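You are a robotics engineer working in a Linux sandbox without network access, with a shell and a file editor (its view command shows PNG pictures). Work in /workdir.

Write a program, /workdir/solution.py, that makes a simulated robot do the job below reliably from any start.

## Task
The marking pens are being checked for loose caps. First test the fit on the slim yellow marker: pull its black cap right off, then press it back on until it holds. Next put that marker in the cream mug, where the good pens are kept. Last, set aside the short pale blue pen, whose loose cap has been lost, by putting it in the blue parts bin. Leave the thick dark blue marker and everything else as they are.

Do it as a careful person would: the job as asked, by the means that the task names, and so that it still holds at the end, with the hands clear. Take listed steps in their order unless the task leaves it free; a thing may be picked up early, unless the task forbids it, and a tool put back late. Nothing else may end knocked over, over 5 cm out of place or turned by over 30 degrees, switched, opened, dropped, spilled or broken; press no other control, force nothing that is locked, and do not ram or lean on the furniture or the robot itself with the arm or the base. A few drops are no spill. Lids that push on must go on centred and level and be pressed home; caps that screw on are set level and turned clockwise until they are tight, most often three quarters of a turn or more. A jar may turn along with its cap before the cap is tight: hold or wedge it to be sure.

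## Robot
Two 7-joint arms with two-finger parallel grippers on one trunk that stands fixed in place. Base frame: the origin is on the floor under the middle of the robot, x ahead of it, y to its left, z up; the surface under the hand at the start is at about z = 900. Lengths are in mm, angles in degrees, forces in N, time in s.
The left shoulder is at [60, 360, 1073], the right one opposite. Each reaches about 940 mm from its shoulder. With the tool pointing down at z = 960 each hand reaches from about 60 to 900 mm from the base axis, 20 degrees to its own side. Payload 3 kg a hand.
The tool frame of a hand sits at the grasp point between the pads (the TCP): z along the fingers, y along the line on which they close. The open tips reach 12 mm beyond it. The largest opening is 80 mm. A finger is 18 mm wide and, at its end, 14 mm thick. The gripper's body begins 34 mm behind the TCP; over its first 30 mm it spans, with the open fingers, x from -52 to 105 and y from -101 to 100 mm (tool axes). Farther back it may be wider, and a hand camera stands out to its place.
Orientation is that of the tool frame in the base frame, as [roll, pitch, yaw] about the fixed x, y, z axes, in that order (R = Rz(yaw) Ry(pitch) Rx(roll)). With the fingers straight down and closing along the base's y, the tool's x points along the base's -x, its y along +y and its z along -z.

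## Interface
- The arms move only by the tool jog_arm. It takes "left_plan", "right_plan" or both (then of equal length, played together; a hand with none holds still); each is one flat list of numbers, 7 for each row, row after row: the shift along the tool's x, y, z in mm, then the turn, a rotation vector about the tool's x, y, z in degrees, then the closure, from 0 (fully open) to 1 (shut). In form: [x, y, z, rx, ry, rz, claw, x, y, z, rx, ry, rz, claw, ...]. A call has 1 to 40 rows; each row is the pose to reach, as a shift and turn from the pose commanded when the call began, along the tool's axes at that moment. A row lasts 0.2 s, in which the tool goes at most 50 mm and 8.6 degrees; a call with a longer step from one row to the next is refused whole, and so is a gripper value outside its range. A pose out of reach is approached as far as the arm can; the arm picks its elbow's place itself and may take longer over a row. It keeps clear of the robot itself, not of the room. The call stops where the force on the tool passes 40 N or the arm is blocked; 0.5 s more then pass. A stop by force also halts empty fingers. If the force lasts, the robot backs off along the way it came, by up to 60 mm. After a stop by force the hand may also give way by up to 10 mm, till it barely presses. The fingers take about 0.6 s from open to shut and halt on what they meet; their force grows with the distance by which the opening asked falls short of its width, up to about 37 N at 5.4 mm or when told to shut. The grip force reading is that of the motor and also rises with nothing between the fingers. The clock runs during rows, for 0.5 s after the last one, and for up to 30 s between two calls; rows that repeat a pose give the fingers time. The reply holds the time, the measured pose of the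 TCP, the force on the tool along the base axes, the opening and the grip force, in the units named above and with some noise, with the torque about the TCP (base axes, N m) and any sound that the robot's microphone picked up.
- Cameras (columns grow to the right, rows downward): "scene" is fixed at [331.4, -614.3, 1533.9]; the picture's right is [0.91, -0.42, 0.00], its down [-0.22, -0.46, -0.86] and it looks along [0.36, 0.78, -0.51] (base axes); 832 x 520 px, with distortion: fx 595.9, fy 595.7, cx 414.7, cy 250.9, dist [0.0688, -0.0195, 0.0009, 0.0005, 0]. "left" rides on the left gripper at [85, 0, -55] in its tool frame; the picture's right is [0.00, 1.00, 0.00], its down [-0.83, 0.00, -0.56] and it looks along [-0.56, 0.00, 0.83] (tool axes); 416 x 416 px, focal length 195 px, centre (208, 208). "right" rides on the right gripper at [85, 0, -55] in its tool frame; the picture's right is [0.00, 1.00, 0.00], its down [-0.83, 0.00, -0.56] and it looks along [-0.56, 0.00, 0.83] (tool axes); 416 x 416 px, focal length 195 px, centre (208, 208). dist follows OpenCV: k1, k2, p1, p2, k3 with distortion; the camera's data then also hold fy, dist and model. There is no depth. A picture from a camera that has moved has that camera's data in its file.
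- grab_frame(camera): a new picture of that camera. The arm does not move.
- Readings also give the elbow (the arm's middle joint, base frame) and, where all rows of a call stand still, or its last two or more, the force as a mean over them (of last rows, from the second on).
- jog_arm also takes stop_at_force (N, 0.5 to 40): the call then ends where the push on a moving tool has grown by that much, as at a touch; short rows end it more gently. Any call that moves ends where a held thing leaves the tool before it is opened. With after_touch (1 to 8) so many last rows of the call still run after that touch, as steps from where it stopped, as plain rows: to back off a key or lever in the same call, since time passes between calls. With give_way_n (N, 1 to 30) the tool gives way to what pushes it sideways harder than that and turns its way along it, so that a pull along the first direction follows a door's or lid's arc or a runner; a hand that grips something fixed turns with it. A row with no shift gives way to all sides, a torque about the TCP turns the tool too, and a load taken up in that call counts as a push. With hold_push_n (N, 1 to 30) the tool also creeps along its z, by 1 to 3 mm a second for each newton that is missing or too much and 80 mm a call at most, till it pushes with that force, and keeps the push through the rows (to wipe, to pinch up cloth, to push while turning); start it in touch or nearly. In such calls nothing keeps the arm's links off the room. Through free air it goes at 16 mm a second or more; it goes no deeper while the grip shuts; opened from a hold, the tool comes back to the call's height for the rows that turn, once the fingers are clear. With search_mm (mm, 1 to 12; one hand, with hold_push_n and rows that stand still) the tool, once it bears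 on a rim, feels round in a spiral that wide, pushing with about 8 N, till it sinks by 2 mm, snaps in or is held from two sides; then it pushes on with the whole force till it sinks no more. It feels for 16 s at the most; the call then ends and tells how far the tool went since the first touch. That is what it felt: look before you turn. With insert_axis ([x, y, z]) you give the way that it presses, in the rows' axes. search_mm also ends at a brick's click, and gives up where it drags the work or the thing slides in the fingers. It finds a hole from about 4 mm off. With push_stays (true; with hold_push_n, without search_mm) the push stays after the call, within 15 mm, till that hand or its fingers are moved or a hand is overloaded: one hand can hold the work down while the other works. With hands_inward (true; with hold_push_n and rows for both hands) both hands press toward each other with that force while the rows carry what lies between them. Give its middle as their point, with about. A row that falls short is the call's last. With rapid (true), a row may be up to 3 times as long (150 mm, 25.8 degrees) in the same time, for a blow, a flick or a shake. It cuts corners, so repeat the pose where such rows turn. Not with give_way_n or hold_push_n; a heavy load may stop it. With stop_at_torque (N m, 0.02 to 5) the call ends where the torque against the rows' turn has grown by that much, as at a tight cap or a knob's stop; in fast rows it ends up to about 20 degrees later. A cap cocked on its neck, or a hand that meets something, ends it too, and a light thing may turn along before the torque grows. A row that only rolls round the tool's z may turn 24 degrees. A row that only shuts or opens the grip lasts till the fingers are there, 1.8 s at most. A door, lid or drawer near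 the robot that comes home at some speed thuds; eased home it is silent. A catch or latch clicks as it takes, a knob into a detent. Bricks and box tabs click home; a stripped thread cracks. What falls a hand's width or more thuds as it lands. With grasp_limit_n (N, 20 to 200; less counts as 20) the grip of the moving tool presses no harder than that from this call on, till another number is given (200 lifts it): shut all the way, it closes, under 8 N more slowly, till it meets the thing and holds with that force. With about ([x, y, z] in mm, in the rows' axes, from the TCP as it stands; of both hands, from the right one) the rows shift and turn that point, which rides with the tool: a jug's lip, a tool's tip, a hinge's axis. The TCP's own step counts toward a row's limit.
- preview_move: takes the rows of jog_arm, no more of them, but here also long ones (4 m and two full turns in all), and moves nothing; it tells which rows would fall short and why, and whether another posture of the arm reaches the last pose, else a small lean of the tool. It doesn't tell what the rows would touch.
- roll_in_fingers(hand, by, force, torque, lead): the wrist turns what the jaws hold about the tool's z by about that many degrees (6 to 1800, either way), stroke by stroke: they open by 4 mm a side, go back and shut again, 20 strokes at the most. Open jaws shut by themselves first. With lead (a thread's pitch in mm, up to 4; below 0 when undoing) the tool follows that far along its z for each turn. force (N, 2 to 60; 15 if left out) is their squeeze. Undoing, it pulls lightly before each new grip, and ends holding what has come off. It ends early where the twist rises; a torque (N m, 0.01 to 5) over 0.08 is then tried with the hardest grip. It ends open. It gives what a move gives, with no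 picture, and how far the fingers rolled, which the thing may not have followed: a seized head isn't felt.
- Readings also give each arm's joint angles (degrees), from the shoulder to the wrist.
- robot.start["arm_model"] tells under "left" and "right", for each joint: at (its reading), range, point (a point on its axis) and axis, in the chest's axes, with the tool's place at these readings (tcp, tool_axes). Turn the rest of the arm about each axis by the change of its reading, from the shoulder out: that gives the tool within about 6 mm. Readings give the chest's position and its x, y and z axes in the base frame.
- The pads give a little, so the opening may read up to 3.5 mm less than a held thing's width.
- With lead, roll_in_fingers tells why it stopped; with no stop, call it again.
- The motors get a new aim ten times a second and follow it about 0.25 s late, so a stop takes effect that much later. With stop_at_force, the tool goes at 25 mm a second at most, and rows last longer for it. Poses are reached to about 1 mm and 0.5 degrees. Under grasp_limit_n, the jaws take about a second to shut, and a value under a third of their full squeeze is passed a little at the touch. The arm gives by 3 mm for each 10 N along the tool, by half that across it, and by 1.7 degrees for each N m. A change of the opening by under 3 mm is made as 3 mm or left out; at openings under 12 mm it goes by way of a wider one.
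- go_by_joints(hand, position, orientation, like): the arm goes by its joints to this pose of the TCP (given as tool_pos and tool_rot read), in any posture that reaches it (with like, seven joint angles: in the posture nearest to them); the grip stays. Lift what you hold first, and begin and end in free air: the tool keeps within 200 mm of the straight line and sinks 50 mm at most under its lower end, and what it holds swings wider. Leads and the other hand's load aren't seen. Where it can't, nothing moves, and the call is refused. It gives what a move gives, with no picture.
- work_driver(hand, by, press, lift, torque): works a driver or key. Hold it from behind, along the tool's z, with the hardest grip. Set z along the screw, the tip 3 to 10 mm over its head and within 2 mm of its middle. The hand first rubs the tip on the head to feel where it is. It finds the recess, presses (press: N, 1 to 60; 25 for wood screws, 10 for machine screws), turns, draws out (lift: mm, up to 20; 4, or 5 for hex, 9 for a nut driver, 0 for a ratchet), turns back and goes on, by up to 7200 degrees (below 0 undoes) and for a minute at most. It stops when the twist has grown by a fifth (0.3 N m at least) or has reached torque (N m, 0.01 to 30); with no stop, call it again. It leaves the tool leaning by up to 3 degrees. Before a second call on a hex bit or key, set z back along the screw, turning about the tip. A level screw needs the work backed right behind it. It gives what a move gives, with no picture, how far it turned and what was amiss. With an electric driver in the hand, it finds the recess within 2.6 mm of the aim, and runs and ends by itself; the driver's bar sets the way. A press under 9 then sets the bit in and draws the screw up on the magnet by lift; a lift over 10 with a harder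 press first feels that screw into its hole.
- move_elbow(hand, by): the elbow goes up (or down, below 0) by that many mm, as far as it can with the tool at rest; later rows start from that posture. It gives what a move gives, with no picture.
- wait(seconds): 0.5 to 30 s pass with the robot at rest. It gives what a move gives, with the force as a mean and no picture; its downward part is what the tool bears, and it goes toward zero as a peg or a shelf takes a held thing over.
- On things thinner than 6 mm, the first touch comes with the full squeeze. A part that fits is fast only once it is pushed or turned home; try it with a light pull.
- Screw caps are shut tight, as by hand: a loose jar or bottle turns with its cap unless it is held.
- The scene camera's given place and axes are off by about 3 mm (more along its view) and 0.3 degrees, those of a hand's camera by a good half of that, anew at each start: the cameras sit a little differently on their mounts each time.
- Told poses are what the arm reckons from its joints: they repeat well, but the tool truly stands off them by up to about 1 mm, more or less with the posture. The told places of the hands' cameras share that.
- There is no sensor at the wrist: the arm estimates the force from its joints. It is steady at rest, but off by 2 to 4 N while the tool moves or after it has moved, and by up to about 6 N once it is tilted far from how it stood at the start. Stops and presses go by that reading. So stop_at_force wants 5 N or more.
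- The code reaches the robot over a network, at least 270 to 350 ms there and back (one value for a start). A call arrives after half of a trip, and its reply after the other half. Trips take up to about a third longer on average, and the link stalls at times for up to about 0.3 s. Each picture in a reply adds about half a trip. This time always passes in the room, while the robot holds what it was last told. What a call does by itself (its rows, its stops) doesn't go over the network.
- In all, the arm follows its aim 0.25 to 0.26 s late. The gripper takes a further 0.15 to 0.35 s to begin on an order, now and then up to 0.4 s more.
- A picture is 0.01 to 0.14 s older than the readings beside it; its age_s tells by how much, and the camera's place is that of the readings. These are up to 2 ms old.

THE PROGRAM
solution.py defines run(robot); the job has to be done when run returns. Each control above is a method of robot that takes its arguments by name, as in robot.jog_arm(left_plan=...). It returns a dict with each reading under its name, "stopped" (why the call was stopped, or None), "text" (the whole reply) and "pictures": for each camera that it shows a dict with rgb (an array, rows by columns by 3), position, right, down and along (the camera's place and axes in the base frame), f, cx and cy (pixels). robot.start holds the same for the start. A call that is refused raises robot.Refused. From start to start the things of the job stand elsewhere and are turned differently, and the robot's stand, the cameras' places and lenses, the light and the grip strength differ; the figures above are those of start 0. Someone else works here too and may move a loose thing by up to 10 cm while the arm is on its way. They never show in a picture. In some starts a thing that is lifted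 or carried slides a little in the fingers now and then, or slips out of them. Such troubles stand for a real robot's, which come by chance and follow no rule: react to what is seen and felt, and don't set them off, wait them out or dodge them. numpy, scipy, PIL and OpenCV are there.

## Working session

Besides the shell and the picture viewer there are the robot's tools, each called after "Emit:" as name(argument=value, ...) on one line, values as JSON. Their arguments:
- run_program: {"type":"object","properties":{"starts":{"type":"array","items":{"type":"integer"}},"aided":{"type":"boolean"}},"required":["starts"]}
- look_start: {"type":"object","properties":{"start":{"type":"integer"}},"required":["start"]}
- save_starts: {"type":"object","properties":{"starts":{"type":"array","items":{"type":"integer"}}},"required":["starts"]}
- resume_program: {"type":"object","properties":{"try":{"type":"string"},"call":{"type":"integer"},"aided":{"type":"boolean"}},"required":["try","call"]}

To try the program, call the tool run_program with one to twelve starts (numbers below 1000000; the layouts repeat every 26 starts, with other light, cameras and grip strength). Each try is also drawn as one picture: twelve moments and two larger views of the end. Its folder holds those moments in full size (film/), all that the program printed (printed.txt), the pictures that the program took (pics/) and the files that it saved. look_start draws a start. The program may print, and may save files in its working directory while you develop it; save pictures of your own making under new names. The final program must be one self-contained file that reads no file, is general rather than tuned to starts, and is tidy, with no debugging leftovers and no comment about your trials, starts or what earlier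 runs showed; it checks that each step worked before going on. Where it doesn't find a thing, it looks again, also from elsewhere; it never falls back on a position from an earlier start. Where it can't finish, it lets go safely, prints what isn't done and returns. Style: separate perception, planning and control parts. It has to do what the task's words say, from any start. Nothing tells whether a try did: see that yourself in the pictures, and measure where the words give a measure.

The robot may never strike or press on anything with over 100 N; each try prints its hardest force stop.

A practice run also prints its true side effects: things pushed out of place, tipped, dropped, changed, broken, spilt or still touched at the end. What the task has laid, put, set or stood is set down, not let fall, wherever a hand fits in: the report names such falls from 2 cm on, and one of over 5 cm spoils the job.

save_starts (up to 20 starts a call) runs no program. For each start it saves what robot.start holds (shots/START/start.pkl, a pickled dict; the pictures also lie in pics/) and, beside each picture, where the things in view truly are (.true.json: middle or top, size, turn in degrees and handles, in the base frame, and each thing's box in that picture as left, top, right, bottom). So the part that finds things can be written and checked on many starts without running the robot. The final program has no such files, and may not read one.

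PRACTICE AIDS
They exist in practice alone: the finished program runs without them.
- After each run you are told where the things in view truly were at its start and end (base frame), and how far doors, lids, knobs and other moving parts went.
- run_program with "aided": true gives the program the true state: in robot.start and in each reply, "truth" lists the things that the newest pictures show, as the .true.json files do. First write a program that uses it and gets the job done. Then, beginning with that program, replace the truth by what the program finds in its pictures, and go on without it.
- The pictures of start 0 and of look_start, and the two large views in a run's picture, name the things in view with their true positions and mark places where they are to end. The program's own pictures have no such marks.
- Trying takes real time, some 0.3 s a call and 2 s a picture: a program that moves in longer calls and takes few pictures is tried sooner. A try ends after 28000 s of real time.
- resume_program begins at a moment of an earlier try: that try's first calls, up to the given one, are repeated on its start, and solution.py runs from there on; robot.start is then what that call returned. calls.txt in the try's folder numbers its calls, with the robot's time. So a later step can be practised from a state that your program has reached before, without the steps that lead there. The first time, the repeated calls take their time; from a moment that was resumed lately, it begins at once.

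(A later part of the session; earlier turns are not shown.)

```bash
cd /workdir && cat src/2_plan.py
```

```text
# ======================================================================================
# Planning
# ======================================================================================

GRASP_Z, LAST_LOOK_Z = 913.0, 955.0
LOOK_Z, TRAVEL_Z, HIGH_Z = 1042.0, 1060.0, 1125.0
MAX_STRETCH = 713.0
YAW_MIDDLE, YAW_PLAY = {"left": -52.0, "right": 52.0}, 147.0
ALLOWED_FALL = 49.0

# `headroom` is the extra height that a leaned hand needs on its way in; `direct` tells whether
# the pen can go straight on to the other hand from this grasp.
Grasp = namedtuple("Grasp", "side pose opening headroom direct")
# `overlap` is how much of the pen's tail lies between the left fingers; `made_for` is the bin's place.
BinPlan = namedtuple("BinPlan", "entry overlap made_for")
CAP_OVERLAP, LOOSE_CAP_OVERLAP, TAIL_OVERLAPS = 27.0, 18.0, (25.0, 18.0, 11.0)
FINGER_ROOM = 14.0  # from the right hand's grasp point to the left fingertips


def leaned(lean):
    return Rotation.from_rotvec([lean[1], -lean[0], 0.0], degrees=True).as_matrix()


def pointing_down(position, yaw, lean=(0.0, 0.0)):
    """Fingers down with the camera facing `yaw`, then leaned to point toward the vector `lean`."""
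    return Pose(np.array(position, float), leaned(lean) @ turn("z", yaw) @ turn("y", 180))


def outward(side, position):
    return bearing(position - SHOULDER[side])


def coordinates(side, pose):
    """Position, yaw and lean of a pose, the yaw unwrapped about the middle of the wrist's travel."""
    fingers = pose.rotation[:, 2]
    lean = np.degrees(np.arccos(np.clip(-fingers[2], -1, 1))) * heading(bearing(fingers))[:2]
    middle = outward(side, pose.position) + YAW_MIDDLE[side]
    yaw = middle + wrap(bearing(-(leaned(lean).T @ pose.rotation)[:, 0]) - middle)
    return np.r_[pose.position, yaw, lean]


def path_between(side, start, goal, steps):
    """Poses along the straight line, which turn the wrist the way that stays within its travel."""
    first, last = coordinates(side, start), coordinates(side, goal)
    return [pointing_down(c[:3], c[3], c[4:]) for c in np.linspace(first, last, steps + 1)[1:]]


def steps_between(side, start, goal, stride):
    change = coordinates(side, goal) - coordinates(side, start)
    swing = np.hypot(change[3], np.linalg.norm(change[4:])) * 1.2
    return int(max(np.linalg.norm(change[:3]) / stride, swing / 7.5)) + 1


def stretch(side, positions, fingers):
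    """Distance from the shoulder to the wrist, for tool positions and one finger direction."""
    flange = positions - 207.0 * fingers - SHOULDER[side]
    along = flange @ fingers
    return np.hypot(along, np.sqrt(np.maximum((flange ** 2).sum(axis=-1) - along ** 2, 0)) - 88.0)


def wrist_turn(side, pose):
    return abs(coordinates(side, pose)[3] - outward(side, pose.position) - YAW_MIDDLE[side])


def reachable(side, pose):
    return stretch(side, pose.position, pose.rotation[:, 2]) < MAX_STRETCH \
        and wrist_turn(side, pose) < YAW_PLAY


def within_reach(side, pose):
    """The pose, drawn toward the shoulder as far as the arm's length demands."""
    while stretch(side, pose.position, pose.rotation[:, 2]) > MAX_STRETCH:
        pose = Pose(pose.position - 5.0 * heading(outward(side, pose.position)), pose.rotation)
    return pose


# ---- waiting and looking ----

PARKED = {"left": pointing_down([480, 300, 1260], 0), "right": pointing_down([440, -210, 1320], 0)}
PARKED_WIDE = {"left": pointing_down([420, 490, 1260], 0), "right": pointing_down([400, -420, 1320], 0)}
LOOKOUTS = [
    {"left": pointing_down([520, 250, 1220], 0, (8, 0)),
     "right": pointing_down([520, -160, 1220], 0, (8, 0))},
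    {"left": PARKED["left"], "right": pointing_down([560, -20, 1080], 0)},
    {"left": pointing_down([560, 160, 1080], 0), "right": PARKED["right"]},
    {"left": pointing_down([660, 270, 1160], -20), "right": pointing_down([660, -180, 1160], 20)},
    {"left": pointing_down([430, 230, 1160], 0, (-10, 0)),
     "right": pointing_down([430, -140, 1160], 0, (-10, 0))}]


def parking_pose(side, others):
    """Where a hand waits; farther out if one of the other hand's poses is on its side."""
    near = any(np.linalg.norm((pose.position - PARKED[side].position)[:2]) < 215.0 for pose in others)
    return (PARKED_WIDE if near else PARKED)[side]


# ---- clearance ----

def box_surface(low, high, spacing):
    ticks = [np.linspace(a, b, int((b - a) / spacing) + 2) for a, b in zip(low, high)]
    grid = np.stack(np.meshgrid(*ticks), axis=-1).reshape(-1, 3)
    return grid[((grid == low) | (grid == high)).any(axis=1)]


def tube_surface(radius, z0, z1, spacing):
    return np.vstack([circle(radius, z, int(2 * np.pi * radius / spacing) + 2)
                      for z in np.linspace(z0, z1, int((z1 - z0) / spacing) + 2)])


@lru_cache(maxsize=None)
def hand_surface(opening, spacing):
    """Points on the hand, drawn out backward so that they also cover its way in."""
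    finger, back = opening / 2 + FINGER_THICKNESS, -170.0
    boxes = [(-10, 10, finger, FINGERTIP, -34), (-11, 11, finger + 12, -18, -34),
             (-20, 20, 101, -34, back), (-53, -20, 17, -43, back), (20, 70, 6, -66, back),
             (70, 97, 13, -45, back), (97, 107, 13, -53, back)]
    return np.vstack([box_surface((x0, -half, rear), (x1, half, front), spacing)
                      for x0, x1, half, front, rear in boxes] + [tube_surface(45, back, -100, spacing)])


class Ground:
    """Heights of the bench, the mug and the bin, the last two widened by a margin."""

    CORNER, SIZE = np.array([0, -900]), (1400, 1800)

    def __init__(self, mug, parts_bin, margin):
        self.height = np.full(self.SIZE, BENCH_Z, np.float32)
        length, width = BIN_HALF_LENGTH, BIN_HALF_WIDTH
        blocks = [(parts_bin, -length, length, -width, width, BIN_FLOOR_Z),
                  (parts_bin, -length, 4 - length, -width, width, BIN_LIP_Z),
                  (mug, 0, 77, -7, 7, MUG_RIM_Z - 10),
                  (parts_bin, length - 15, length, -width, width, BIN_RIM_Z - 10),
                  (parts_bin, length - 4, length, -width, width, BIN_RIM_Z)]
        for y0, y1, inner in ((width - 4, width, width - 15), (4 - width, -width, 15 - width)):
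            blocks += [(parts_bin, -length, length, y0, y1, BIN_RIM_Z),
                       (parts_bin, -length, 4 - length, inner, y1, BIN_RIM_Z)]
        for vessel, x0, x1, y0, y1, top in blocks:
            self._raise(placed(corners((x0, y0, 0), (x1, y1, 0)), vessel), top, margin)
        self._raise(placed(circle(MUG_RADIUS, 0), mug), MUG_RIM_Z, margin)

    def _raise(self, outline, top, margin):
        widened = (outline[:, None] + circle(margin, 0, 12)).reshape(-1, 3)
        cells = np.round(widened[:, :2] - self.CORNER).astype(np.int32)[:, ::-1]
        layer = cv2.fillConvexPoly(np.zeros_like(self.height), cv2.convexHull(cells.copy()), top)
        np.maximum(self.height, layer, out=self.height)

    def lowest(self, places, rotation, points):
        """The height to which a tool with these surface points can sink at each place."""
        offsets = points @ rotation.T
        offsets = offsets[offsets[:, 2] < BIN_RIM_Z - BENCH_Z]
        starts = np.round(np.atleast_2d(places)[:, :2] - self.CORNER).astype(int) @ [self.SIZE[1], 1]
        shifts = np.round(offsets[:, :2]).astype(int) @ [self.SIZE[1], 1]
        heights = self.height.take(starts[:, None] + shifts, mode="clip")
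        return (heights - offsets[:, 2].astype(np.float32)).max(axis=1)

    def under(self, places):
        return self.lowest(places, np.eye(3), np.zeros((1, 3)))

    def clears(self, pose, points):
        return self.lowest(pose.position, pose.rotation, points)[0] <= pose.position[2]


# ---- picking up and handing over ----

def is_among(pose, places):
    return any(np.linalg.norm(pose.position - place) < 7.0 for place in places)


def plan_grasp(kind, pen, mug, parts_bin, sides, tried):
    """The plainest grasp from above that an arm reaches and that keeps off the mug and the bin.

    Beside an obstacle the hand comes down leaned, or off the pen's axis or askew with its fingers
    wider; they draw the pen in as they shut. Places that have been tried in vain are left out."""
    grounds = {margin: Ground(mug, parts_bin, margin) for margin in (12.0, 6.0)}
    options = []
    for side, flip, slide, offset, skew, tilt, margin in product(
            sides, (1, -1), (0, -8, 8, -16, 16, -28, 28),
            (0, -6, 6, -12, 12, -18, 18, -23, 23), (0, -15, 15, -30, 30), (0, 40), grounds):
        station, plain = kind.grip + slide, slide == offset == skew == 0
        if plain or 13 - kind.barrel / 2 < station < kind.barrel / 2 - 2:
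            close_enough = plain or (kind is not CAP and abs(slide) <= 8 and abs(skew) <= 15)
            direct = side == "right" and flip == 1 and tilt == 0 and close_enough
            cost = 200 * (not direct) + abs(slide) + abs(offset) + abs(skew) + tilt + 40 * (margin < 10)
            options.append((cost, side, flip, station, offset, skew, tilt, margin, direct))
    for _, side, flip, station, offset, skew, tilt, margin, direct in sorted(options):
        yaw = bearing(pen.axis * flip * kind.end) + skew
        place = pen.centre + station * pen.axis + offset * heading(yaw + 90)
        pose = pointing_down([place[0], place[1], GRASP_Z + 0.09 * tilt], yaw, -tilt * heading(yaw)[:2])
        opening, headroom = min(2 * (kind.radius + abs(offset)) + 18 + 0.4 * abs(skew), 80.0), 0.75 * tilt
        if reachable(side, pose) and reachable(side, pose.at_height(LOOK_Z + headroom)) \
                and grounds[margin].clears(pose, hand_surface(opening, 8.0)) and not is_among(pose, tried):
            return Grasp(side, pose, opening, headroom, direct)
    return None


def strokes_against(kind, pen, free_spot):
    """Strokes of the fingertips against the pen's middle, then its ends, first toward the free spot.

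    Yields the start and end of each, and the place to which it pushes that part of the pen."""
    half = 0.0 if is_standing(pen) else (kind.barrel + kind.head) / 2
    middle = pen.centre + (half > 0) * kind.head / 2 * pen.axis
    courses = sorted(map(heading, range(0, 360, 20)), key=lambda course: course @ (middle - free_spot))
    for share, course in product((0.0, -0.7, 0.7), courses):
        line = middle + share * half * pen.axis - np.outer(np.arange(0.0, 150.0, 2.0), course)
        nearest = middle + np.outer(np.clip((line - middle) @ pen.axis, -half, half), pen.axis)
        start = line[np.argmax(np.linalg.norm(line - nearest, axis=1) > kind.radius + 22.0)]
        yield start, start + 44.0 * course, line[0] + 25.0 * course


def plan_nudges(kind, pen, mug, parts_bin, sides, free_spot):
    """Side, start and end of the shut hand's moves that tip a standing pen or free a hemmed-in one."""
    ground, outlines = Ground(mug, parts_bin, 8.0), Ground(mug, parts_bin, 1.0)
    surface = hand_surface(0.0, 8.0)
    for first, last, pushed_to in strokes_against(kind, pen, free_spot):
        if outlines.under(pushed_to)[0] > BENCH_Z:
            continue
        yaws = sorted(range(0, 360, 20), key=lambda yaw: -heading(yaw) @ (last - first))
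        for tilt, yaw, side in product((0.0, 35.0), yaws, sides):
            height = BENCH_Z + (0.83 * kind.barrel if is_standing(pen) else 3.0 + 0.17 * tilt)
            start, end = (pointing_down([x, y, height], yaw, -tilt * heading(yaw)[:2]).advanced(-FINGERTIP)
                          for x, y, _ in (first, last))
            if all(reachable(side, pose) and reachable(side, pose.at_height(TRAVEL_Z))
                   and ground.clears(pose, surface) for pose in (start, *path_between(side, start, end, 3))):
                yield side, start, end
                break


def plan_look(pen, grasp, mug, parts_bin, sides, ahead):
    """A hand and its pose from which the pen is in clear sight, over the grasp if that will do."""
    ground = Ground(mug, parts_bin, 15.0)
    options = [(side, pointing_down(pen.centre, yaw)) for side in sides for yaw in range(0, 360, 30)]
    options.sort(key=lambda option: wrist_turn(*option))
    if grasp:
        upright = pointing_down(grasp.pose.position, bearing(-grasp.pose.rotation[:, 0]))
        options.insert(0, (grasp.side, upright))
    options = [(side, within_reach(side, pose.shifted([-ahead, 0.0, 0.0]).at_height(LOOK_Z + 3)))
               for side, pose in options if wrist_turn(side, pose) < YAW_PLAY]

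    def hindrance(option):
        sight = np.linspace(pen.centre, option[1].to_base(CAMERA_MOUNT), 40)
        too_far = np.linalg.norm(sight[-1] - sight[0]) > 260.0
        return (ground.under(sight) > sight[:, 2]).sum() + 40 * too_far
    return min(options, key=hindrance)


def mouth_look_pose(side, cap):
    """A pose from which the hand's camera looks slantwise into the end that would be the cap's mouth."""
    place = (cap.centre - 130.0 * cap.axis) * [1, 1, 0] + LOOK_Z * UP
    yaws = bearing(cap.axis) + np.array([90, -90])
    poses = [pointing_down(place + 50.0 * heading(yaw), yaw) for yaw in yaws]
    return within_reach(side, min(poses, key=partial(wrist_turn, side)))


def giving_pose(station):
    """The right hand, leaned so that the pen's free end points up and to the left."""
    return pointing_down([station[0], station[1], 1045.0], 90.0, (0.0, 45.0))


def handover_station(marker):
    """A place beside the marker's own, where both arms reach well and the bench below is free."""
    return np.array([np.clip(marker.centre[0] - 50, 540, 660), np.clip(marker.centre[1] - 10, -60, 60), 0.0])


def taking_pose(giver, end, overlap):
    """The left hand in line with the pen, its fingertips `overlap` past the end (in the giver's frame)."""
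    facing = np.array([[0.0, 0.0, 1.0], [0.0, -1.0, 0.0], [1.0, 0.0, 0.0]])
    return Pose(giver.to_base(end), giver.rotation @ facing).advanced(overlap - FINGERTIP)


def plan_relay(kind, pen, grasp, spot):
    """Where to lay the pen again so that the right hand can take it for the handover."""
    place = spot * [1, 1, 0] + grasp.pose.position[2] * UP
    poses = [Pose(place, turn("z", wanted - bearing(pen.axis * kind.end)) @ grasp.pose.rotation)
             for wanted in range(0, 161, 40)]
    return min(poses, key=lambda pose: (not reachable(grasp.side, pose), wrist_turn(grasp.side, pose)))


def laying_pose(side, spot):
    """The right hand upright, or the left, which holds things by an end, leaned so that they lie down."""
    lean = -38.0 * heading(-150.0)[:2] if side == "left" else (0.0, 0.0)
    return pointing_down([spot[0], spot[1], GRASP_Z], -150.0 if side == "left" else 30.0, lean)


# ---- putting down ----

def plan_mug_entry(mug, parts_bin):
    """The left hand upright over the mug's rim, turned so that it keeps clear of the bin."""
    surface = hand_surface(26.0, 8.0)
    surface = surface[surface[:, 2] < -30]
    poses = [pointing_down([mug.centre[0], mug.centre[1], MUG_RIM_Z - 12], yaw)
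             for yaw in sorted(range(-150, 61, 15), key=lambda yaw: abs(yaw + 40))]
    for margin in (25.0, 12.0, 5.0):
        ground = Ground(mug, parts_bin, margin)
        for pose in poses:
            if reachable("left", pose) and ground.clears(pose, surface):
                return pose
    return None


def bin_look_pose(parts_bin, back=170.0):
    yaw = outward("left", parts_bin.centre)
    place = parts_bin.centre - back * heading(yaw) + 330.0 * UP
    return within_reach("left", pointing_down(place, yaw, 8.0 * heading(yaw)[:2]))


def bin_check_pose(parts_bin):
    """The left hand turned round, so that its camera looks down into the bin from beyond the wrist."""
    away = outward("left", parts_bin.centre)
    place = parts_bin.centre - 60.0 * heading(away) + 240.0 * UP
    return within_reach("left", pointing_down(place, away - 175.0, 28.0 * heading(away)[:2]))


def fall_height(pose, overlap):
    """How far the middle of the pale pen is above the height at which it rests in the bin."""
    middle = pose.advanced(FINGERTIP - overlap + FLUX_LENGTH / 2)
    return float(middle.position[2] - BIN_FLOOR_Z - FLUX_PEN.radius)


def deepest_bin_pose(ground, parts_bin, overlap):
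    """The reachable pose of the left hand that brings the pen, held by its tail, lowest in the bin."""
    nib = FINGERTIP - overlap + FLUX_LENGTH
    away = outward("left", parts_bin.centre)

    def surface(spacing):
        return np.vstack([hand_surface(32.0, spacing), tube_surface(11, 0, nib - FLUX_PEN.head, spacing),
                          tube_surface(4, nib - FLUX_PEN.head, nib, spacing)])

    def rate(places, yaw, lean, points):
        rotation = pointing_down(parts_bin.centre, yaw, lean).rotation
        fingers = rotation[:, 2]
        tcp = np.c_[places, ground.lowest(places, rotation, points)]
        landing = (tcp + nib * fingers - parts_bin.centre) @ turn("z", parts_bin.yaw)
        outside = np.maximum(np.abs(landing[:, :2]) - [BIN_HALF_LENGTH - 15, BIN_HALF_WIDTH - 12], 0)
        longest = np.maximum(stretch("left", tcp, fingers), stretch("left", tcp - 130 * fingers, fingers))
        penalty = 3 * np.maximum(longest - MAX_STRETCH, 0) + 10 * outside.sum(axis=1) \
            + 3 * max(abs(yaw - away - YAW_MIDDLE["left"]) - YAW_PLAY + 7, 0) \
            + 0.35 * max(np.linalg.norm(lean) - 40, 0)
        return -(tcp[:, 2] + (nib - FLUX_LENGTH / 2) * fingers[2] + penalty), tcp

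    grid = np.array(list(product(range(-112, 113, 8), range(-64, 65, 8), [0])))
    places, coarse, fine, seeds = placed(grid, parts_bin)[:, :2], surface(10.0), surface(4.0), []
    for yaw, tilt, veer in product(np.arange(-190, 86, 12.5) + away, (8, 18, 28, 38, 48), (-30, 0, 30)):
        lean = tilt * heading(away + veer)[:2]
        scores, _ = rate(places, yaw, lean, coarse)
        seeds.append((scores.max(), *places[scores.argmax()], yaw, *lean))

    def score(c):
        return rate(c[None, :2], c[2], c[3:], fine)[0][0]
    best, _ = max((climb(score, seed[1:], [4, 4, 6, 5, 5], 4) for seed in sorted(seeds)[-24:]),
                  key=lambda fit: fit[1])
    return pointing_down(rate(best[None, :2], best[2], best[3:], fine)[1][0], best[2], best[3:])


def plan_bin_entry(mug, parts_bin, overlaps):
    """The firmest hold and the most room round the hand that still bring the pen well down."""
    for overlap, margin in product(overlaps, (11.0, 6.0)):
        entry = deepest_bin_pose(Ground(mug, parts_bin, margin), parts_bin, overlap)
        if fall_height(entry, overlap) < 36.0:
            break
    return BinPlan(entry, overlap, parts_bin)


def above_bin(entry, overlap):
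    """The entry pose, drawn back along the fingers until the nib is above the bin's rim."""
    rise = BIN_RIM_Z + 15.0 - entry.advanced(FINGERTIP - overlap + FLUX_LENGTH).position[2]
    return within_reach("left", entry.advanced(rise / entry.rotation[2, 2]))


def route_past_mug(start, goal, mug):
    """Poses of the left hand that lead to the goal without carrying the pen over the mug."""
    first, last = (pose.advanced(40.0).position * [1, 1, 0] for pose in (start, goal))
    course, centre = last - first, mug.centre * [1, 1, 0]
    share = float(np.clip((centre - first) @ course / max(course @ course, 1.0), 0.0, 1.0))
    miss = first + share * course - centre
    if not 0.1 < share < 0.95 or np.linalg.norm(miss) > 90.0:
        return [goal]
    via = path_between("left", start, goal, 20)[int(20 * share) - 1]
    detour = 100.0 * heading(bearing(course) - 90) - miss
    return [within_reach("left", Pose(via.position + detour, via.rotation)), goal]
```

Emit:
run_program(starts=[140,141,142,143,144,145,146,147,148,149,150,151], aided=false)

```text
start 140: the program ran to its end; ended at 192 s after 91 calls; force stops 0; side effects: none; picture: runs/044_start140/film.png
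truly, at the start (base frame, mm): bullet marker middle [660.0, 68.0, 908.0], turned -90.0 degrees; mug middle [560.0, 174.0, 947.0], turned -19.0 degrees; flux pen middle [582.0, -79.0, 910.0], turned -67.0 degrees; parts bin middle [900.0, 120.0, 962.0], turned -90.0 degrees; paint marker middle [567.0, 299.0, 912.0], turned -91.0 degrees; aluminium block middle [660.0, -290.0, 915.0], turned -90.0 degrees; kitchen scale tare button middle [714.0, -185.0, 919.0], slid to -0.0 (shut 0.0, open 2.0); paint marker cap middle [605.0, 323.0, 912.0], turned -136.0 degrees; bullet marker cap middle [692.0, 83.0, 908.0], turned -134.0 degrees; kitchen scale middle [800.0, -130.0, 909.0], turned -90.0 degrees
truly, at the end (base frame, mm): bullet marker middle [542.0, 181.0, 951.0], turned 134.0 degrees; mug middle [560.0, 174.0, 947.0], turned -19.0 degrees; flux pen middle [857.0, 128.0, 914.0], turned -47.0 degrees; parts bin middle [900.0, 120.0, 962.0], turned -90.0 degrees; bullet marker cap middle [542.0, 181.0, 986.0], turned 134.0 degrees; paint marker middle [567.0, 299.0, 912.0], turned -91.0 degrees; paint marker cap middle [605.0, 323.0, 912.0], turned -136.0 degrees
truly, parts that move: kitchen scale tare button slides from 0 (shut) to 2 (open) mm: -0 at the start, -0 to -0 on the way, -0 at the end
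The job is done.

start 141: the program ran to its end; ended at 170 s after 79 calls; force stops 0; side effects: none; picture: runs/044_start141/film.png
truly, at the start (base frame, mm): bullet marker middle [610.0, -32.0, 908.0], turned -90.0 degrees; mug middle [605.0, 339.0, 947.0], turned 129.0 degrees; flux pen middle [532.0, -179.0, 910.0], turned -67.0 degrees; parts bin middle [832.0, 18.0, 962.0], turned -180.0 degrees; paint marker cap middle [555.0, 223.0, 912.0], turned -136.0 degrees; paint marker middle [517.0, 199.0, 912.0], turned -91.0 degrees; kitchen scale tare button middle [664.0, -285.0, 919.0], slid to -0.0 (shut 0.0, open 2.0); spray bottle trigger middle [883.0, 410.0, 1125.0], turned to -0.0 degrees (shut 0.0, open 20.0); aluminium block middle [610.0, -390.0, 915.0], turned -90.0 degrees; kitchen scale middle [750.0, -230.0, 909.0], turned -90.0 degrees; sponge middle [750.0, 380.0, 916.0]; desk fan vanes middle [787.0, 614.0, 1165.0], turned to 0.0 degrees (shut 0.0, open 180.0)
truly, at the end (base frame, mm): mug middle [605.0, 339.0, 947.0], turned 129.0 degrees; flux pen middle [849.0, 97.0, 914.0], turned 127.0 degrees; parts bin middle [832.0, 18.0, 962.0], turned -180.0 degrees; bullet marker cap middle [618.0, 325.0, 986.0], turned 133.0 degrees; paint marker cap middle [555.0, 223.0, 912.0], turned -136.0 degrees; paint marker middle [517.0, 199.0, 912.0], turned -91.0 degrees; spray bottle trigger middle [883.0, 410.0, 1125.0], turned to -0.0 degrees (shut 0.0, open 20.0); guide rail middle [580.0, 550.0, 907.0], turned -90.0 degrees; sponge middle [750.0, 380.0, 916.0]; desk fan vanes middle [787.0, 614.0, 1165.0], turned to 0.0 degrees (shut 0.0, open 180.0)
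truly, parts that move: kitchen scale tare button slides from 0 (shut) to 2 (open) mm: -0 at the start, -0 to -0 on the way, -0 at the end; spray bottle trigger turns from 0 (shut) to 20 (open) degrees: -0 at the start, -0 to -0 on the way, -0 at the end; desk fan vanes turns from 0 (shut) to 180 (open) degrees: 0 at the start, 0 to 0 on the way, 0 at the end; desk fan speed dial turns from 0 (shut) to 120 (open) degrees: 0 at the start, 0 to 0 on the way, 0 at the end
The job is done.

start 142: the program ran to its end; ended at 186 s after 83 calls; force stops 0; side effects: none; picture: runs/044_start142/film.png
truly, at the start (base frame, mm): bullet marker middle [660.0, 18.0, 908.0], turned -90.0 degrees; mug middle [666.0, 389.0, 947.0], turned 4.0 degrees; flux pen middle [582.0, -129.0, 910.0], turned -67.0 degrees; parts bin middle [887.0, 47.0, 962.0], turned -74.0 degrees; paint marker middle [567.0, 249.0, 912.0], turned -91.0 degrees; paint marker cap middle [605.0, 273.0, 912.0], turned -136.0 degrees; kitchen scale tare button middle [714.0, -235.0, 919.0], slid to -0.0 (shut 0.0, open 2.0); bullet marker cap middle [692.0, 33.0, 908.0], turned -134.0 degrees; aluminium block middle [660.0, -340.0, 915.0], turned -90.0 degrees; kitchen scale middle [800.0, -180.0, 909.0], turned -90.0 degrees
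truly, at the end (base frame, mm): bullet marker middle [650.0, 390.0, 951.0], turned 135.0 degrees; mug middle [666.0, 389.0, 947.0], turned 4.0 degrees; flux pen middle [863.0, 36.0, 914.0], turned 166.0 degrees; parts bin middle [887.0, 47.0, 962.0], turned -74.0 degrees; bullet marker cap middle [650.0, 390.0, 986.0], turned 135.0 degrees; paint marker middle [567.0, 249.0, 912.0], turned -91.0 degrees; paint marker cap middle [605.0, 273.0, 912.0], turned -136.0 degrees
truly, parts that move: kitchen scale tare button slides from 0 (shut) to 2 (open) mm: -0 at the start, -0 to -0 on the way, -0 at the end; spray bottle trigger turns from 0 (shut) to 20 (open) degrees: -0 at the start, -0 to -0 on the way, -0 at the end; desk fan vanes turns from 0 (shut) to 180 (open) degrees: 0 at the start, 0 to 0 on the way, 0 at the end; desk fan speed dial turns from 0 (shut) to 120 (open) degrees: 0 at the start, 0 to 0 on the way, 0 at the end
The job is done.

start 143: the program ran to its end; ended at 193 s after 80 calls; force stops 0; side effects: flux pen was let fall 2 cm into its place; picture: runs/044_start143/film.png
truly, at the start (base frame, mm): bullet marker middle [660.0, 18.0, 908.0], turned -90.0 degrees; mug middle [715.0, 273.0, 947.0], turned -168.0 degrees; flux pen middle [582.0, -129.0, 910.0], turned -67.0 degrees; parts bin middle [932.0, 61.0, 962.0], turned -169.0 degrees; paint marker cap middle [605.0, 273.0, 912.0], turned -136.0 degrees; paint marker middle [567.0, 249.0, 912.0], turned -91.0 degrees; spray bottle trigger middle [933.0, 460.0, 1125.0], turned to -0.0 degrees (shut 0.0, open 20.0); desk fan vanes middle [837.0, 664.0, 1165.0], turned to 0.0 degrees (shut 0.0, open 180.0)
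truly, at the end (base frame, mm): bullet marker middle [733.0, 278.0, 951.0], turned 135.0 degrees; mug middle [715.0, 273.0, 947.0], turned -168.0 degrees; flux pen middle [880.0, 119.0, 914.0], turned -168.0 degrees; parts bin middle [932.0, 61.0, 962.0], turned -169.0 degrees; paint marker middle [567.0, 249.0, 912.0], turned -91.0 degrees; paint marker cap middle [605.0, 273.0, 912.0], turned -136.0 degrees; bullet marker cap middle [733.0, 278.0, 986.0], turned 135.0 degrees
truly, parts that move: spray bottle trigger turns from 0 (shut) to 20 (open) degrees: -0 at the start, -0 to -0 on the way, -0 at the end; desk fan vanes turns from 0 (shut) to 180 (open) degrees: 0 at the start, 0 to 0 on the way, 0 at the end; desk fan speed dial turns from 0 (shut) to 120 (open) degrees: 0 at the start, 0 to 0 on the way, 0 at the end; kitchen scale tare button slides from 0 (shut) to 2 (open) mm: -0 at the start, -0 to -0 on the way, -0 at the end
The job is done.

start 144: the program ran to its end; ended at 180 s after 80 calls; force stops 0; side effects: none; picture: runs/044_start144/film.png
truly, at the start (base frame, mm): bullet marker middle [660.0, 18.0, 908.0], turned -90.0 degrees; mug middle [510.0, 92.0, 947.0], turned -66.0 degrees; flux pen middle [582.0, -129.0, 910.0], turned -67.0 degrees; parts bin middle [900.0, 70.0, 962.0], turned -90.0 degrees; paint marker middle [567.0, 249.0, 912.0], turned -91.0 degrees; paint marker cap middle [605.0, 273.0, 912.0], turned -136.0 degrees; bullet marker cap middle [692.0, 33.0, 908.0], turned -134.0 degrees
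truly, at the end (base frame, mm): bullet marker middle [505.0, 109.0, 951.0], turned 135.0 degrees; mug middle [510.0, 92.0, 947.0], turned -66.0 degrees; flux pen middle [863.0, 74.0, 914.0], turned -74.0 degrees; parts bin middle [900.0, 70.0, 962.0], turned -90.0 degrees; bullet marker cap middle [505.0, 109.0, 986.0], turned 135.0 degrees; paint marker middle [567.0, 249.0, 912.0], turned -91.0 degrees; paint marker cap middle [605.0, 273.0, 912.0], turned -136.0 degrees
truly, parts that move: kitchen scale tare button slides from 0 (shut) to 2 (open) mm: -0 at the start, -0 to -0 on the way, -0 at the end; spray bottle trigger turns from 0 (shut) to 20 (open) degrees: -0 at the start, -0 to -0 on the way, -0 at the end
The job is done.

start 145: the program ran to its end; ended at 193 s after 81 calls; force stops 0; side effects: none; picture: runs/044_start145/film.png
truly, at the start (base frame, mm): bullet marker middle [710.0, 18.0, 908.0], turned -90.0 degrees; mug middle [694.0, 387.0, 947.0], turned 116.0 degrees; flux pen middle [632.0, -129.0, 910.0], turned -67.0 degrees; parts bin middle [937.0, 70.0, 962.0], turned 75.0 degrees; paint marker middle [617.0, 249.0, 912.0], turned -91.0 degrees; kitchen scale tare button middle [764.0, -235.0, 919.0], slid to -0.0 (shut 0.0, open 2.0); paint marker cap middle [655.0, 273.0, 912.0], turned -136.0 degrees; aluminium block middle [710.0, -340.0, 915.0], turned -90.0 degrees; bullet marker cap middle [742.0, 33.0, 908.0], turned -134.0 degrees; kitchen scale middle [850.0, -180.0, 909.0], turned -90.0 degrees
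truly, at the end (base frame, mm): bullet marker middle [702.0, 372.0, 951.0], turned 136.0 degrees; mug middle [694.0, 387.0, 947.0], turned 116.0 degrees; flux pen middle [887.0, 103.0, 914.0], turned -90.0 degrees; parts bin middle [937.0, 70.0, 962.0], turned 75.0 degrees; bullet marker cap middle [702.0, 372.0, 986.0], turned 136.0 degrees; paint marker middle [617.0, 249.0, 912.0], turned -91.0 degrees; paint marker cap middle [655.0, 273.0, 912.0], turned -136.0 degrees
truly, parts that move: kitchen scale tare button slides from 0 (shut) to 2 (open) mm: -0 at the start, -0 to -0 on the way, -0 at the end; spray bottle trigger turns from 0 (shut) to 20 (open) degrees: -0 at the start, -0 to -0 on the way, -0 at the end; desk fan vanes turns from 0 (shut) to 180 (open) degrees: 0 at the start, 0 to 0 on the way, 0 at the end; desk fan speed dial turns from 0 (shut) to 120 (open) degrees: 0 at the start, 0 to 0 on the way, 0 at the end
The job is done.

start 146: the program ran to its end; ended at 182 s after 81 calls; force stops 0; side effects: none; picture: runs/044_start146/film.png
truly, at the start (base frame, mm): bullet marker middle [660.0, 68.0, 908.0], turned -90.0 degrees; mug middle [628.0, 203.0, 947.0], turned -1.0 degrees; flux pen middle [582.0, -79.0, 910.0], turned -67.0 degrees; parts bin middle [869.0, 143.0, 962.0], turned -75.0 degrees; paint marker middle [567.0, 299.0, 912.0], turned -91.0 degrees; paint marker cap middle [605.0, 323.0, 912.0], turned -136.0 degrees
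truly, at the end (base frame, mm): bullet marker middle [608.0, 207.0, 951.0], turned 135.0 degrees; mug middle [628.0, 203.0, 947.0], turned -1.0 degrees; flux pen middle [920.0, 177.0, 914.0], turned -20.0 degrees; parts bin middle [869.0, 143.0, 962.0], turned -75.0 degrees; bullet marker cap middle [608.0, 207.0, 986.0], turned 135.0 degrees; paint marker middle [567.0, 299.0, 912.0], turned -91.0 degrees; paint marker cap middle [605.0, 323.0, 912.0], turned -136.0 degrees
truly, parts that move: spray bottle trigger turns from 0 (shut) to 20 (open) degrees: -0 at the start, -0 to -0 on the way, -0 at the end; kitchen scale tare button slides from 0 (shut) to 2 (open) mm: -0 at the start, -0 to -0 on the way, -0 at the end
The job is done.

start 147: the program ran to its end; ended at 206 s after 83 calls; force stops 0; side effects: none; picture: runs/044_start147/film.png
truly, at the start (base frame, mm): bullet marker middle [610.0, -32.0, 908.0], turned -90.0 degrees; mug middle [482.0, 322.0, 947.0], turned -159.0 degrees; flux pen middle [532.0, -179.0, 910.0], turned -67.0 degrees; parts bin middle [818.0, 19.0, 962.0], turned -120.0 degrees; paint marker cap middle [555.0, 223.0, 912.0], turned -136.0 degrees; paint marker middle [517.0, 199.0, 912.0], turned -91.0 degrees; kitchen scale tare button middle [664.0, -285.0, 919.0], slid to -0.0 (shut 0.0, open 2.0); spray bottle trigger middle [883.0, 410.0, 1125.0], turned to -0.0 degrees (shut 0.0, open 20.0); aluminium block middle [610.0, -390.0, 915.0], turned -90.0 degrees; bullet marker cap middle [642.0, -17.0, 908.0], turned -134.0 degrees; kitchen scale middle [750.0, -230.0, 909.0], turned -90.0 degrees; sponge middle [750.0, 380.0, 916.0]; sanding block middle [780.0, 220.0, 915.0], turned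 -85.0 degrees; desk fan vanes middle [787.0, 614.0, 1165.0], turned to 0.0 degrees (shut 0.0, open 180.0)
truly, at the end (base frame, mm): bullet marker middle [503.0, 329.0, 951.0], turned 135.0 degrees; mug middle [482.0, 322.0, 947.0], turned -159.0 degrees; flux pen middle [842.0, 1.0, 914.0], turned 55.0 degrees; parts bin middle [818.0, 19.0, 962.0], turned -120.0 degrees; bullet marker cap middle [503.0, 329.0, 986.0], turned 135.0 degrees; paint marker cap middle [555.0, 223.0, 912.0], turned -136.0 degrees; paint marker middle [517.0, 199.0, 912.0], turned -91.0 degrees; spray bottle trigger middle [883.0, 410.0, 1125.0], turned to -0.0 degrees (shut 0.0, open 20.0); guide rail middle [580.0, 550.0, 907.0], turned -90.0 degrees; sponge middle [750.0, 380.0, 916.0]; desk fan vanes middle [787.0, 614.0, 1165.0], turned to 0.0 degrees (shut 0.0, open 180.0)
truly, parts that move: kitchen scale tare button slides from 0 (shut) to 2 (open) mm: -0 at the start, -0 to -0 on the way, -0 at the end; spray bottle trigger turns from 0 (shut) to 20 (open) degrees: -0 at the start, -0 to -0 on the way, -0 at the end; desk fan vanes turns from 0 (shut) to 180 (open) degrees: 0 at the start, 0 to 0 on the way, 0 at the end; top side bench drawer slides from 0 (shut) to 420 (open) mm: -0 at the start, -0 to -0 on the way, -0 at the end; desk fan speed dial turns from 0 (shut) to 120 (open) degrees: 0 at the start, 0 to 0 on the way, 0 at the end; middle side bench drawer slides from 0 (shut) to 420 (open) mm: 0 at the start, 0 to 0 on the way, 0 at the end
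The job is done.

start 148: the program ran to its end; ended at 192 s after 90 calls; force stops 0; side effects: none; picture: runs/044_start148/film.png
truly, at the start (base frame, mm): bullet marker middle [610.0, 68.0, 908.0], turned -90.0 degrees; mug middle [663.0, 283.0, 947.0], turned -121.0 degrees; flux pen middle [532.0, -79.0, 910.0], turned -67.0 degrees; parts bin middle [850.0, 120.0, 962.0], turned -90.0 degrees; paint marker middle [517.0, 299.0, 912.0], turned -91.0 degrees; paint marker cap middle [555.0, 323.0, 912.0], turned -136.0 degrees; bullet marker cap middle [642.0, 83.0, 908.0], turned -134.0 degrees; kitchen scale tare button middle [664.0, -185.0, 919.0], slid to -0.0 (shut 0.0, open 2.0); aluminium block middle [610.0, -290.0, 915.0], turned -90.0 degrees; sanding block middle [780.0, 320.0, 915.0], turned -85.0 degrees
truly, at the end (base frame, mm): mug middle [663.0, 283.0, 947.0], turned -121.0 degrees; flux pen middle [903.0, 140.0, 914.0], turned -51.0 degrees; parts bin middle [850.0, 120.0, 962.0], turned -90.0 degrees; bullet marker cap middle [671.0, 300.0, 986.0], turned 135.0 degrees; paint marker middle [517.0, 299.0, 912.0], turned -91.0 degrees; paint marker cap middle [555.0, 323.0, 912.0], turned -136.0 degrees; aluminium block middle [610.0, -290.0, 915.0], turned -90.0 degrees
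truly, parts that move: kitchen scale tare button slides from 0 (shut) to 2 (open) mm: -0 at the start, -0 to -0 on the way, -0 at the end; spray bottle trigger turns from 0 (shut) to 20 (open) degrees: -0 at the start, -0 to -0 on the way, -0 at the end; desk fan vanes turns from 0 (shut) to 180 (open) degrees: 0 at the start, 0 to 0 on the way, 0 at the end; desk fan speed dial turns from 0 (shut) to 120 (open) degrees: 0 at the start, 0 to 0 on the way, 0 at the end
The job is done.

start 149: the program ran to its end; ended at 338 s after 154 calls; force stops 0; side effects: none; picture: runs/044_start149/film.png
truly, at the start (base frame, mm): bullet marker middle [660.0, -32.0, 908.0], turned -90.0 degrees; mug middle [566.0, 82.0, 947.0], turned -152.0 degrees; flux pen middle [582.0, -179.0, 910.0], turned -67.0 degrees; parts bin middle [867.0, 46.0, 962.0], turned -106.0 degrees; paint marker middle [567.0, 199.0, 912.0], turned -91.0 degrees; paint marker cap middle [605.0, 223.0, 912.0], turned -136.0 degrees; aluminium block middle [660.0, -390.0, 915.0], turned -90.0 degrees; kitchen scale tare button middle [714.0, -285.0, 919.0], slid to -0.0 (shut 0.0, open 2.0); bullet marker cap middle [692.0, -17.0, 908.0], turned -134.0 degrees; kitchen scale middle [800.0, -230.0, 909.0], turned -90.0 degrees; sanding block middle [830.0, 220.0, 915.0], turned -85.0 degrees
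truly, at the end (base frame, mm): mug middle [566.0, 82.0, 947.0], turned -152.0 degrees; flux pen middle [924.0, 41.0, 914.0], turned -77.0 degrees; parts bin middle [867.0, 46.0, 962.0], turned -106.0 degrees; bullet marker cap middle [584.0, 93.0, 986.0], turned 130.0 degrees; paint marker middle [567.0, 199.0, 912.0], turned -91.0 degrees; paint marker cap middle [605.0, 223.0, 912.0], turned -136.0 degrees
truly, parts that move: kitchen scale tare button slides from 0 (shut) to 2 (open) mm: -0 at the start, -0 to -0 on the way, -0 at the end
Setback: a move was stopped (stopped in row 4 (right hand): the held thing left the tool; the commanded pose is now the measured one).
Setback: the end of the pale blue pen is not where it should be.
The job is done.

start 150: the program ran to its end; ended at 193 s after 81 calls; force stops 0; side effects: flux pen was let fall 4 cm into its place; picture: runs/044_start150/film.png
truly, at the start (base frame, mm): bullet marker middle [660.0, 68.0, 908.0], turned -90.0 degrees; mug middle [720.0, 200.0, 947.0], turned -1.0 degrees; flux pen middle [582.0, -79.0, 910.0], turned -67.0 degrees; parts bin middle [956.0, 99.0, 962.0], turned 177.0 degrees; paint marker middle [567.0, 299.0, 912.0], turned -91.0 degrees; paint marker cap middle [605.0, 323.0, 912.0], turned -136.0 degrees; kitchen scale tare button middle [714.0, -185.0, 919.0], slid to -0.0 (shut 0.0, open 2.0)
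truly, at the end (base frame, mm): bullet marker middle [702.0, 201.0, 951.0], turned 135.0 degrees; mug middle [720.0, 200.0, 947.0], turned -1.0 degrees; flux pen middle [969.0, 163.0, 914.0], turned -58.0 degrees; parts bin middle [956.0, 99.0, 962.0], turned 177.0 degrees; paint marker middle [567.0, 299.0, 912.0], turned -91.0 degrees; bullet marker cap middle [702.0, 201.0, 986.0], turned 135.0 degrees; paint marker cap middle [605.0, 323.0, 912.0], turned -136.0 degrees
truly, parts that move: kitchen scale tare button slides from 0 (shut) to 2 (open) mm: -0 at the start, -0 to -0 on the way, -0 at the end; spray bottle trigger turns from 0 (shut) to 20 (open) degrees: -0 at the start, -0 to -0 on the way, -0 at the end
The job is done.

start 151: the program ran to its end; ended at 171 s after 87 calls; force stops 0; side effects: none; picture: runs/044_start151/film.png
truly, at the start (base frame, mm): bullet marker middle [710.0, 68.0, 908.0], turned -90.0 degrees; mug middle [694.0, 440.0, 947.0], turned -116.0 degrees; flux pen middle [632.0, -79.0, 910.0], turned -67.0 degrees; parts bin middle [902.0, 100.0, 962.0], turned 2.0 degrees; paint marker middle [617.0, 299.0, 912.0], turned -91.0 degrees; paint marker cap middle [655.0, 323.0, 912.0], turned -136.0 degrees
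truly, at the end (base frame, mm): bullet marker middle [703.0, 460.0, 951.0], turned 135.0 degrees; mug middle [694.0, 440.0, 947.0], turned -116.0 degrees; flux pen middle [632.0, -79.0, 910.0], turned -67.0 degrees; parts bin middle [902.0, 100.0, 962.0], turned 2.0 degrees; paint marker middle [617.0, 299.0, 912.0], turned -91.0 degrees; bullet marker cap middle [703.0, 460.0, 986.0], turned 135.0 degrees; paint marker cap middle [655.0, 323.0, 912.0], turned -136.0 degrees
truly, parts that move: spray bottle trigger turns from 0 (shut) to 20 (open) degrees: -0 at the start, -0 to -0 on the way, -0 at the end; desk fan vanes turns from 0 (shut) to 180 (open) degrees: 0 at the start, 0 to 0 on the way, 0 at the end; desk fan speed dial turns from 0 (shut) to 120 (open) degrees: 0 at the start, 0 to 0 on the way, 0 at the end; kitchen scale tare button slides from 0 (shut) to 2 (open) mm: -0 at the start, -0 to -0 on the way, -0 at the end
Stopping, because the pale blue pen is nowhere to be seen.
Not done: put the pale blue pen in the bin.
```

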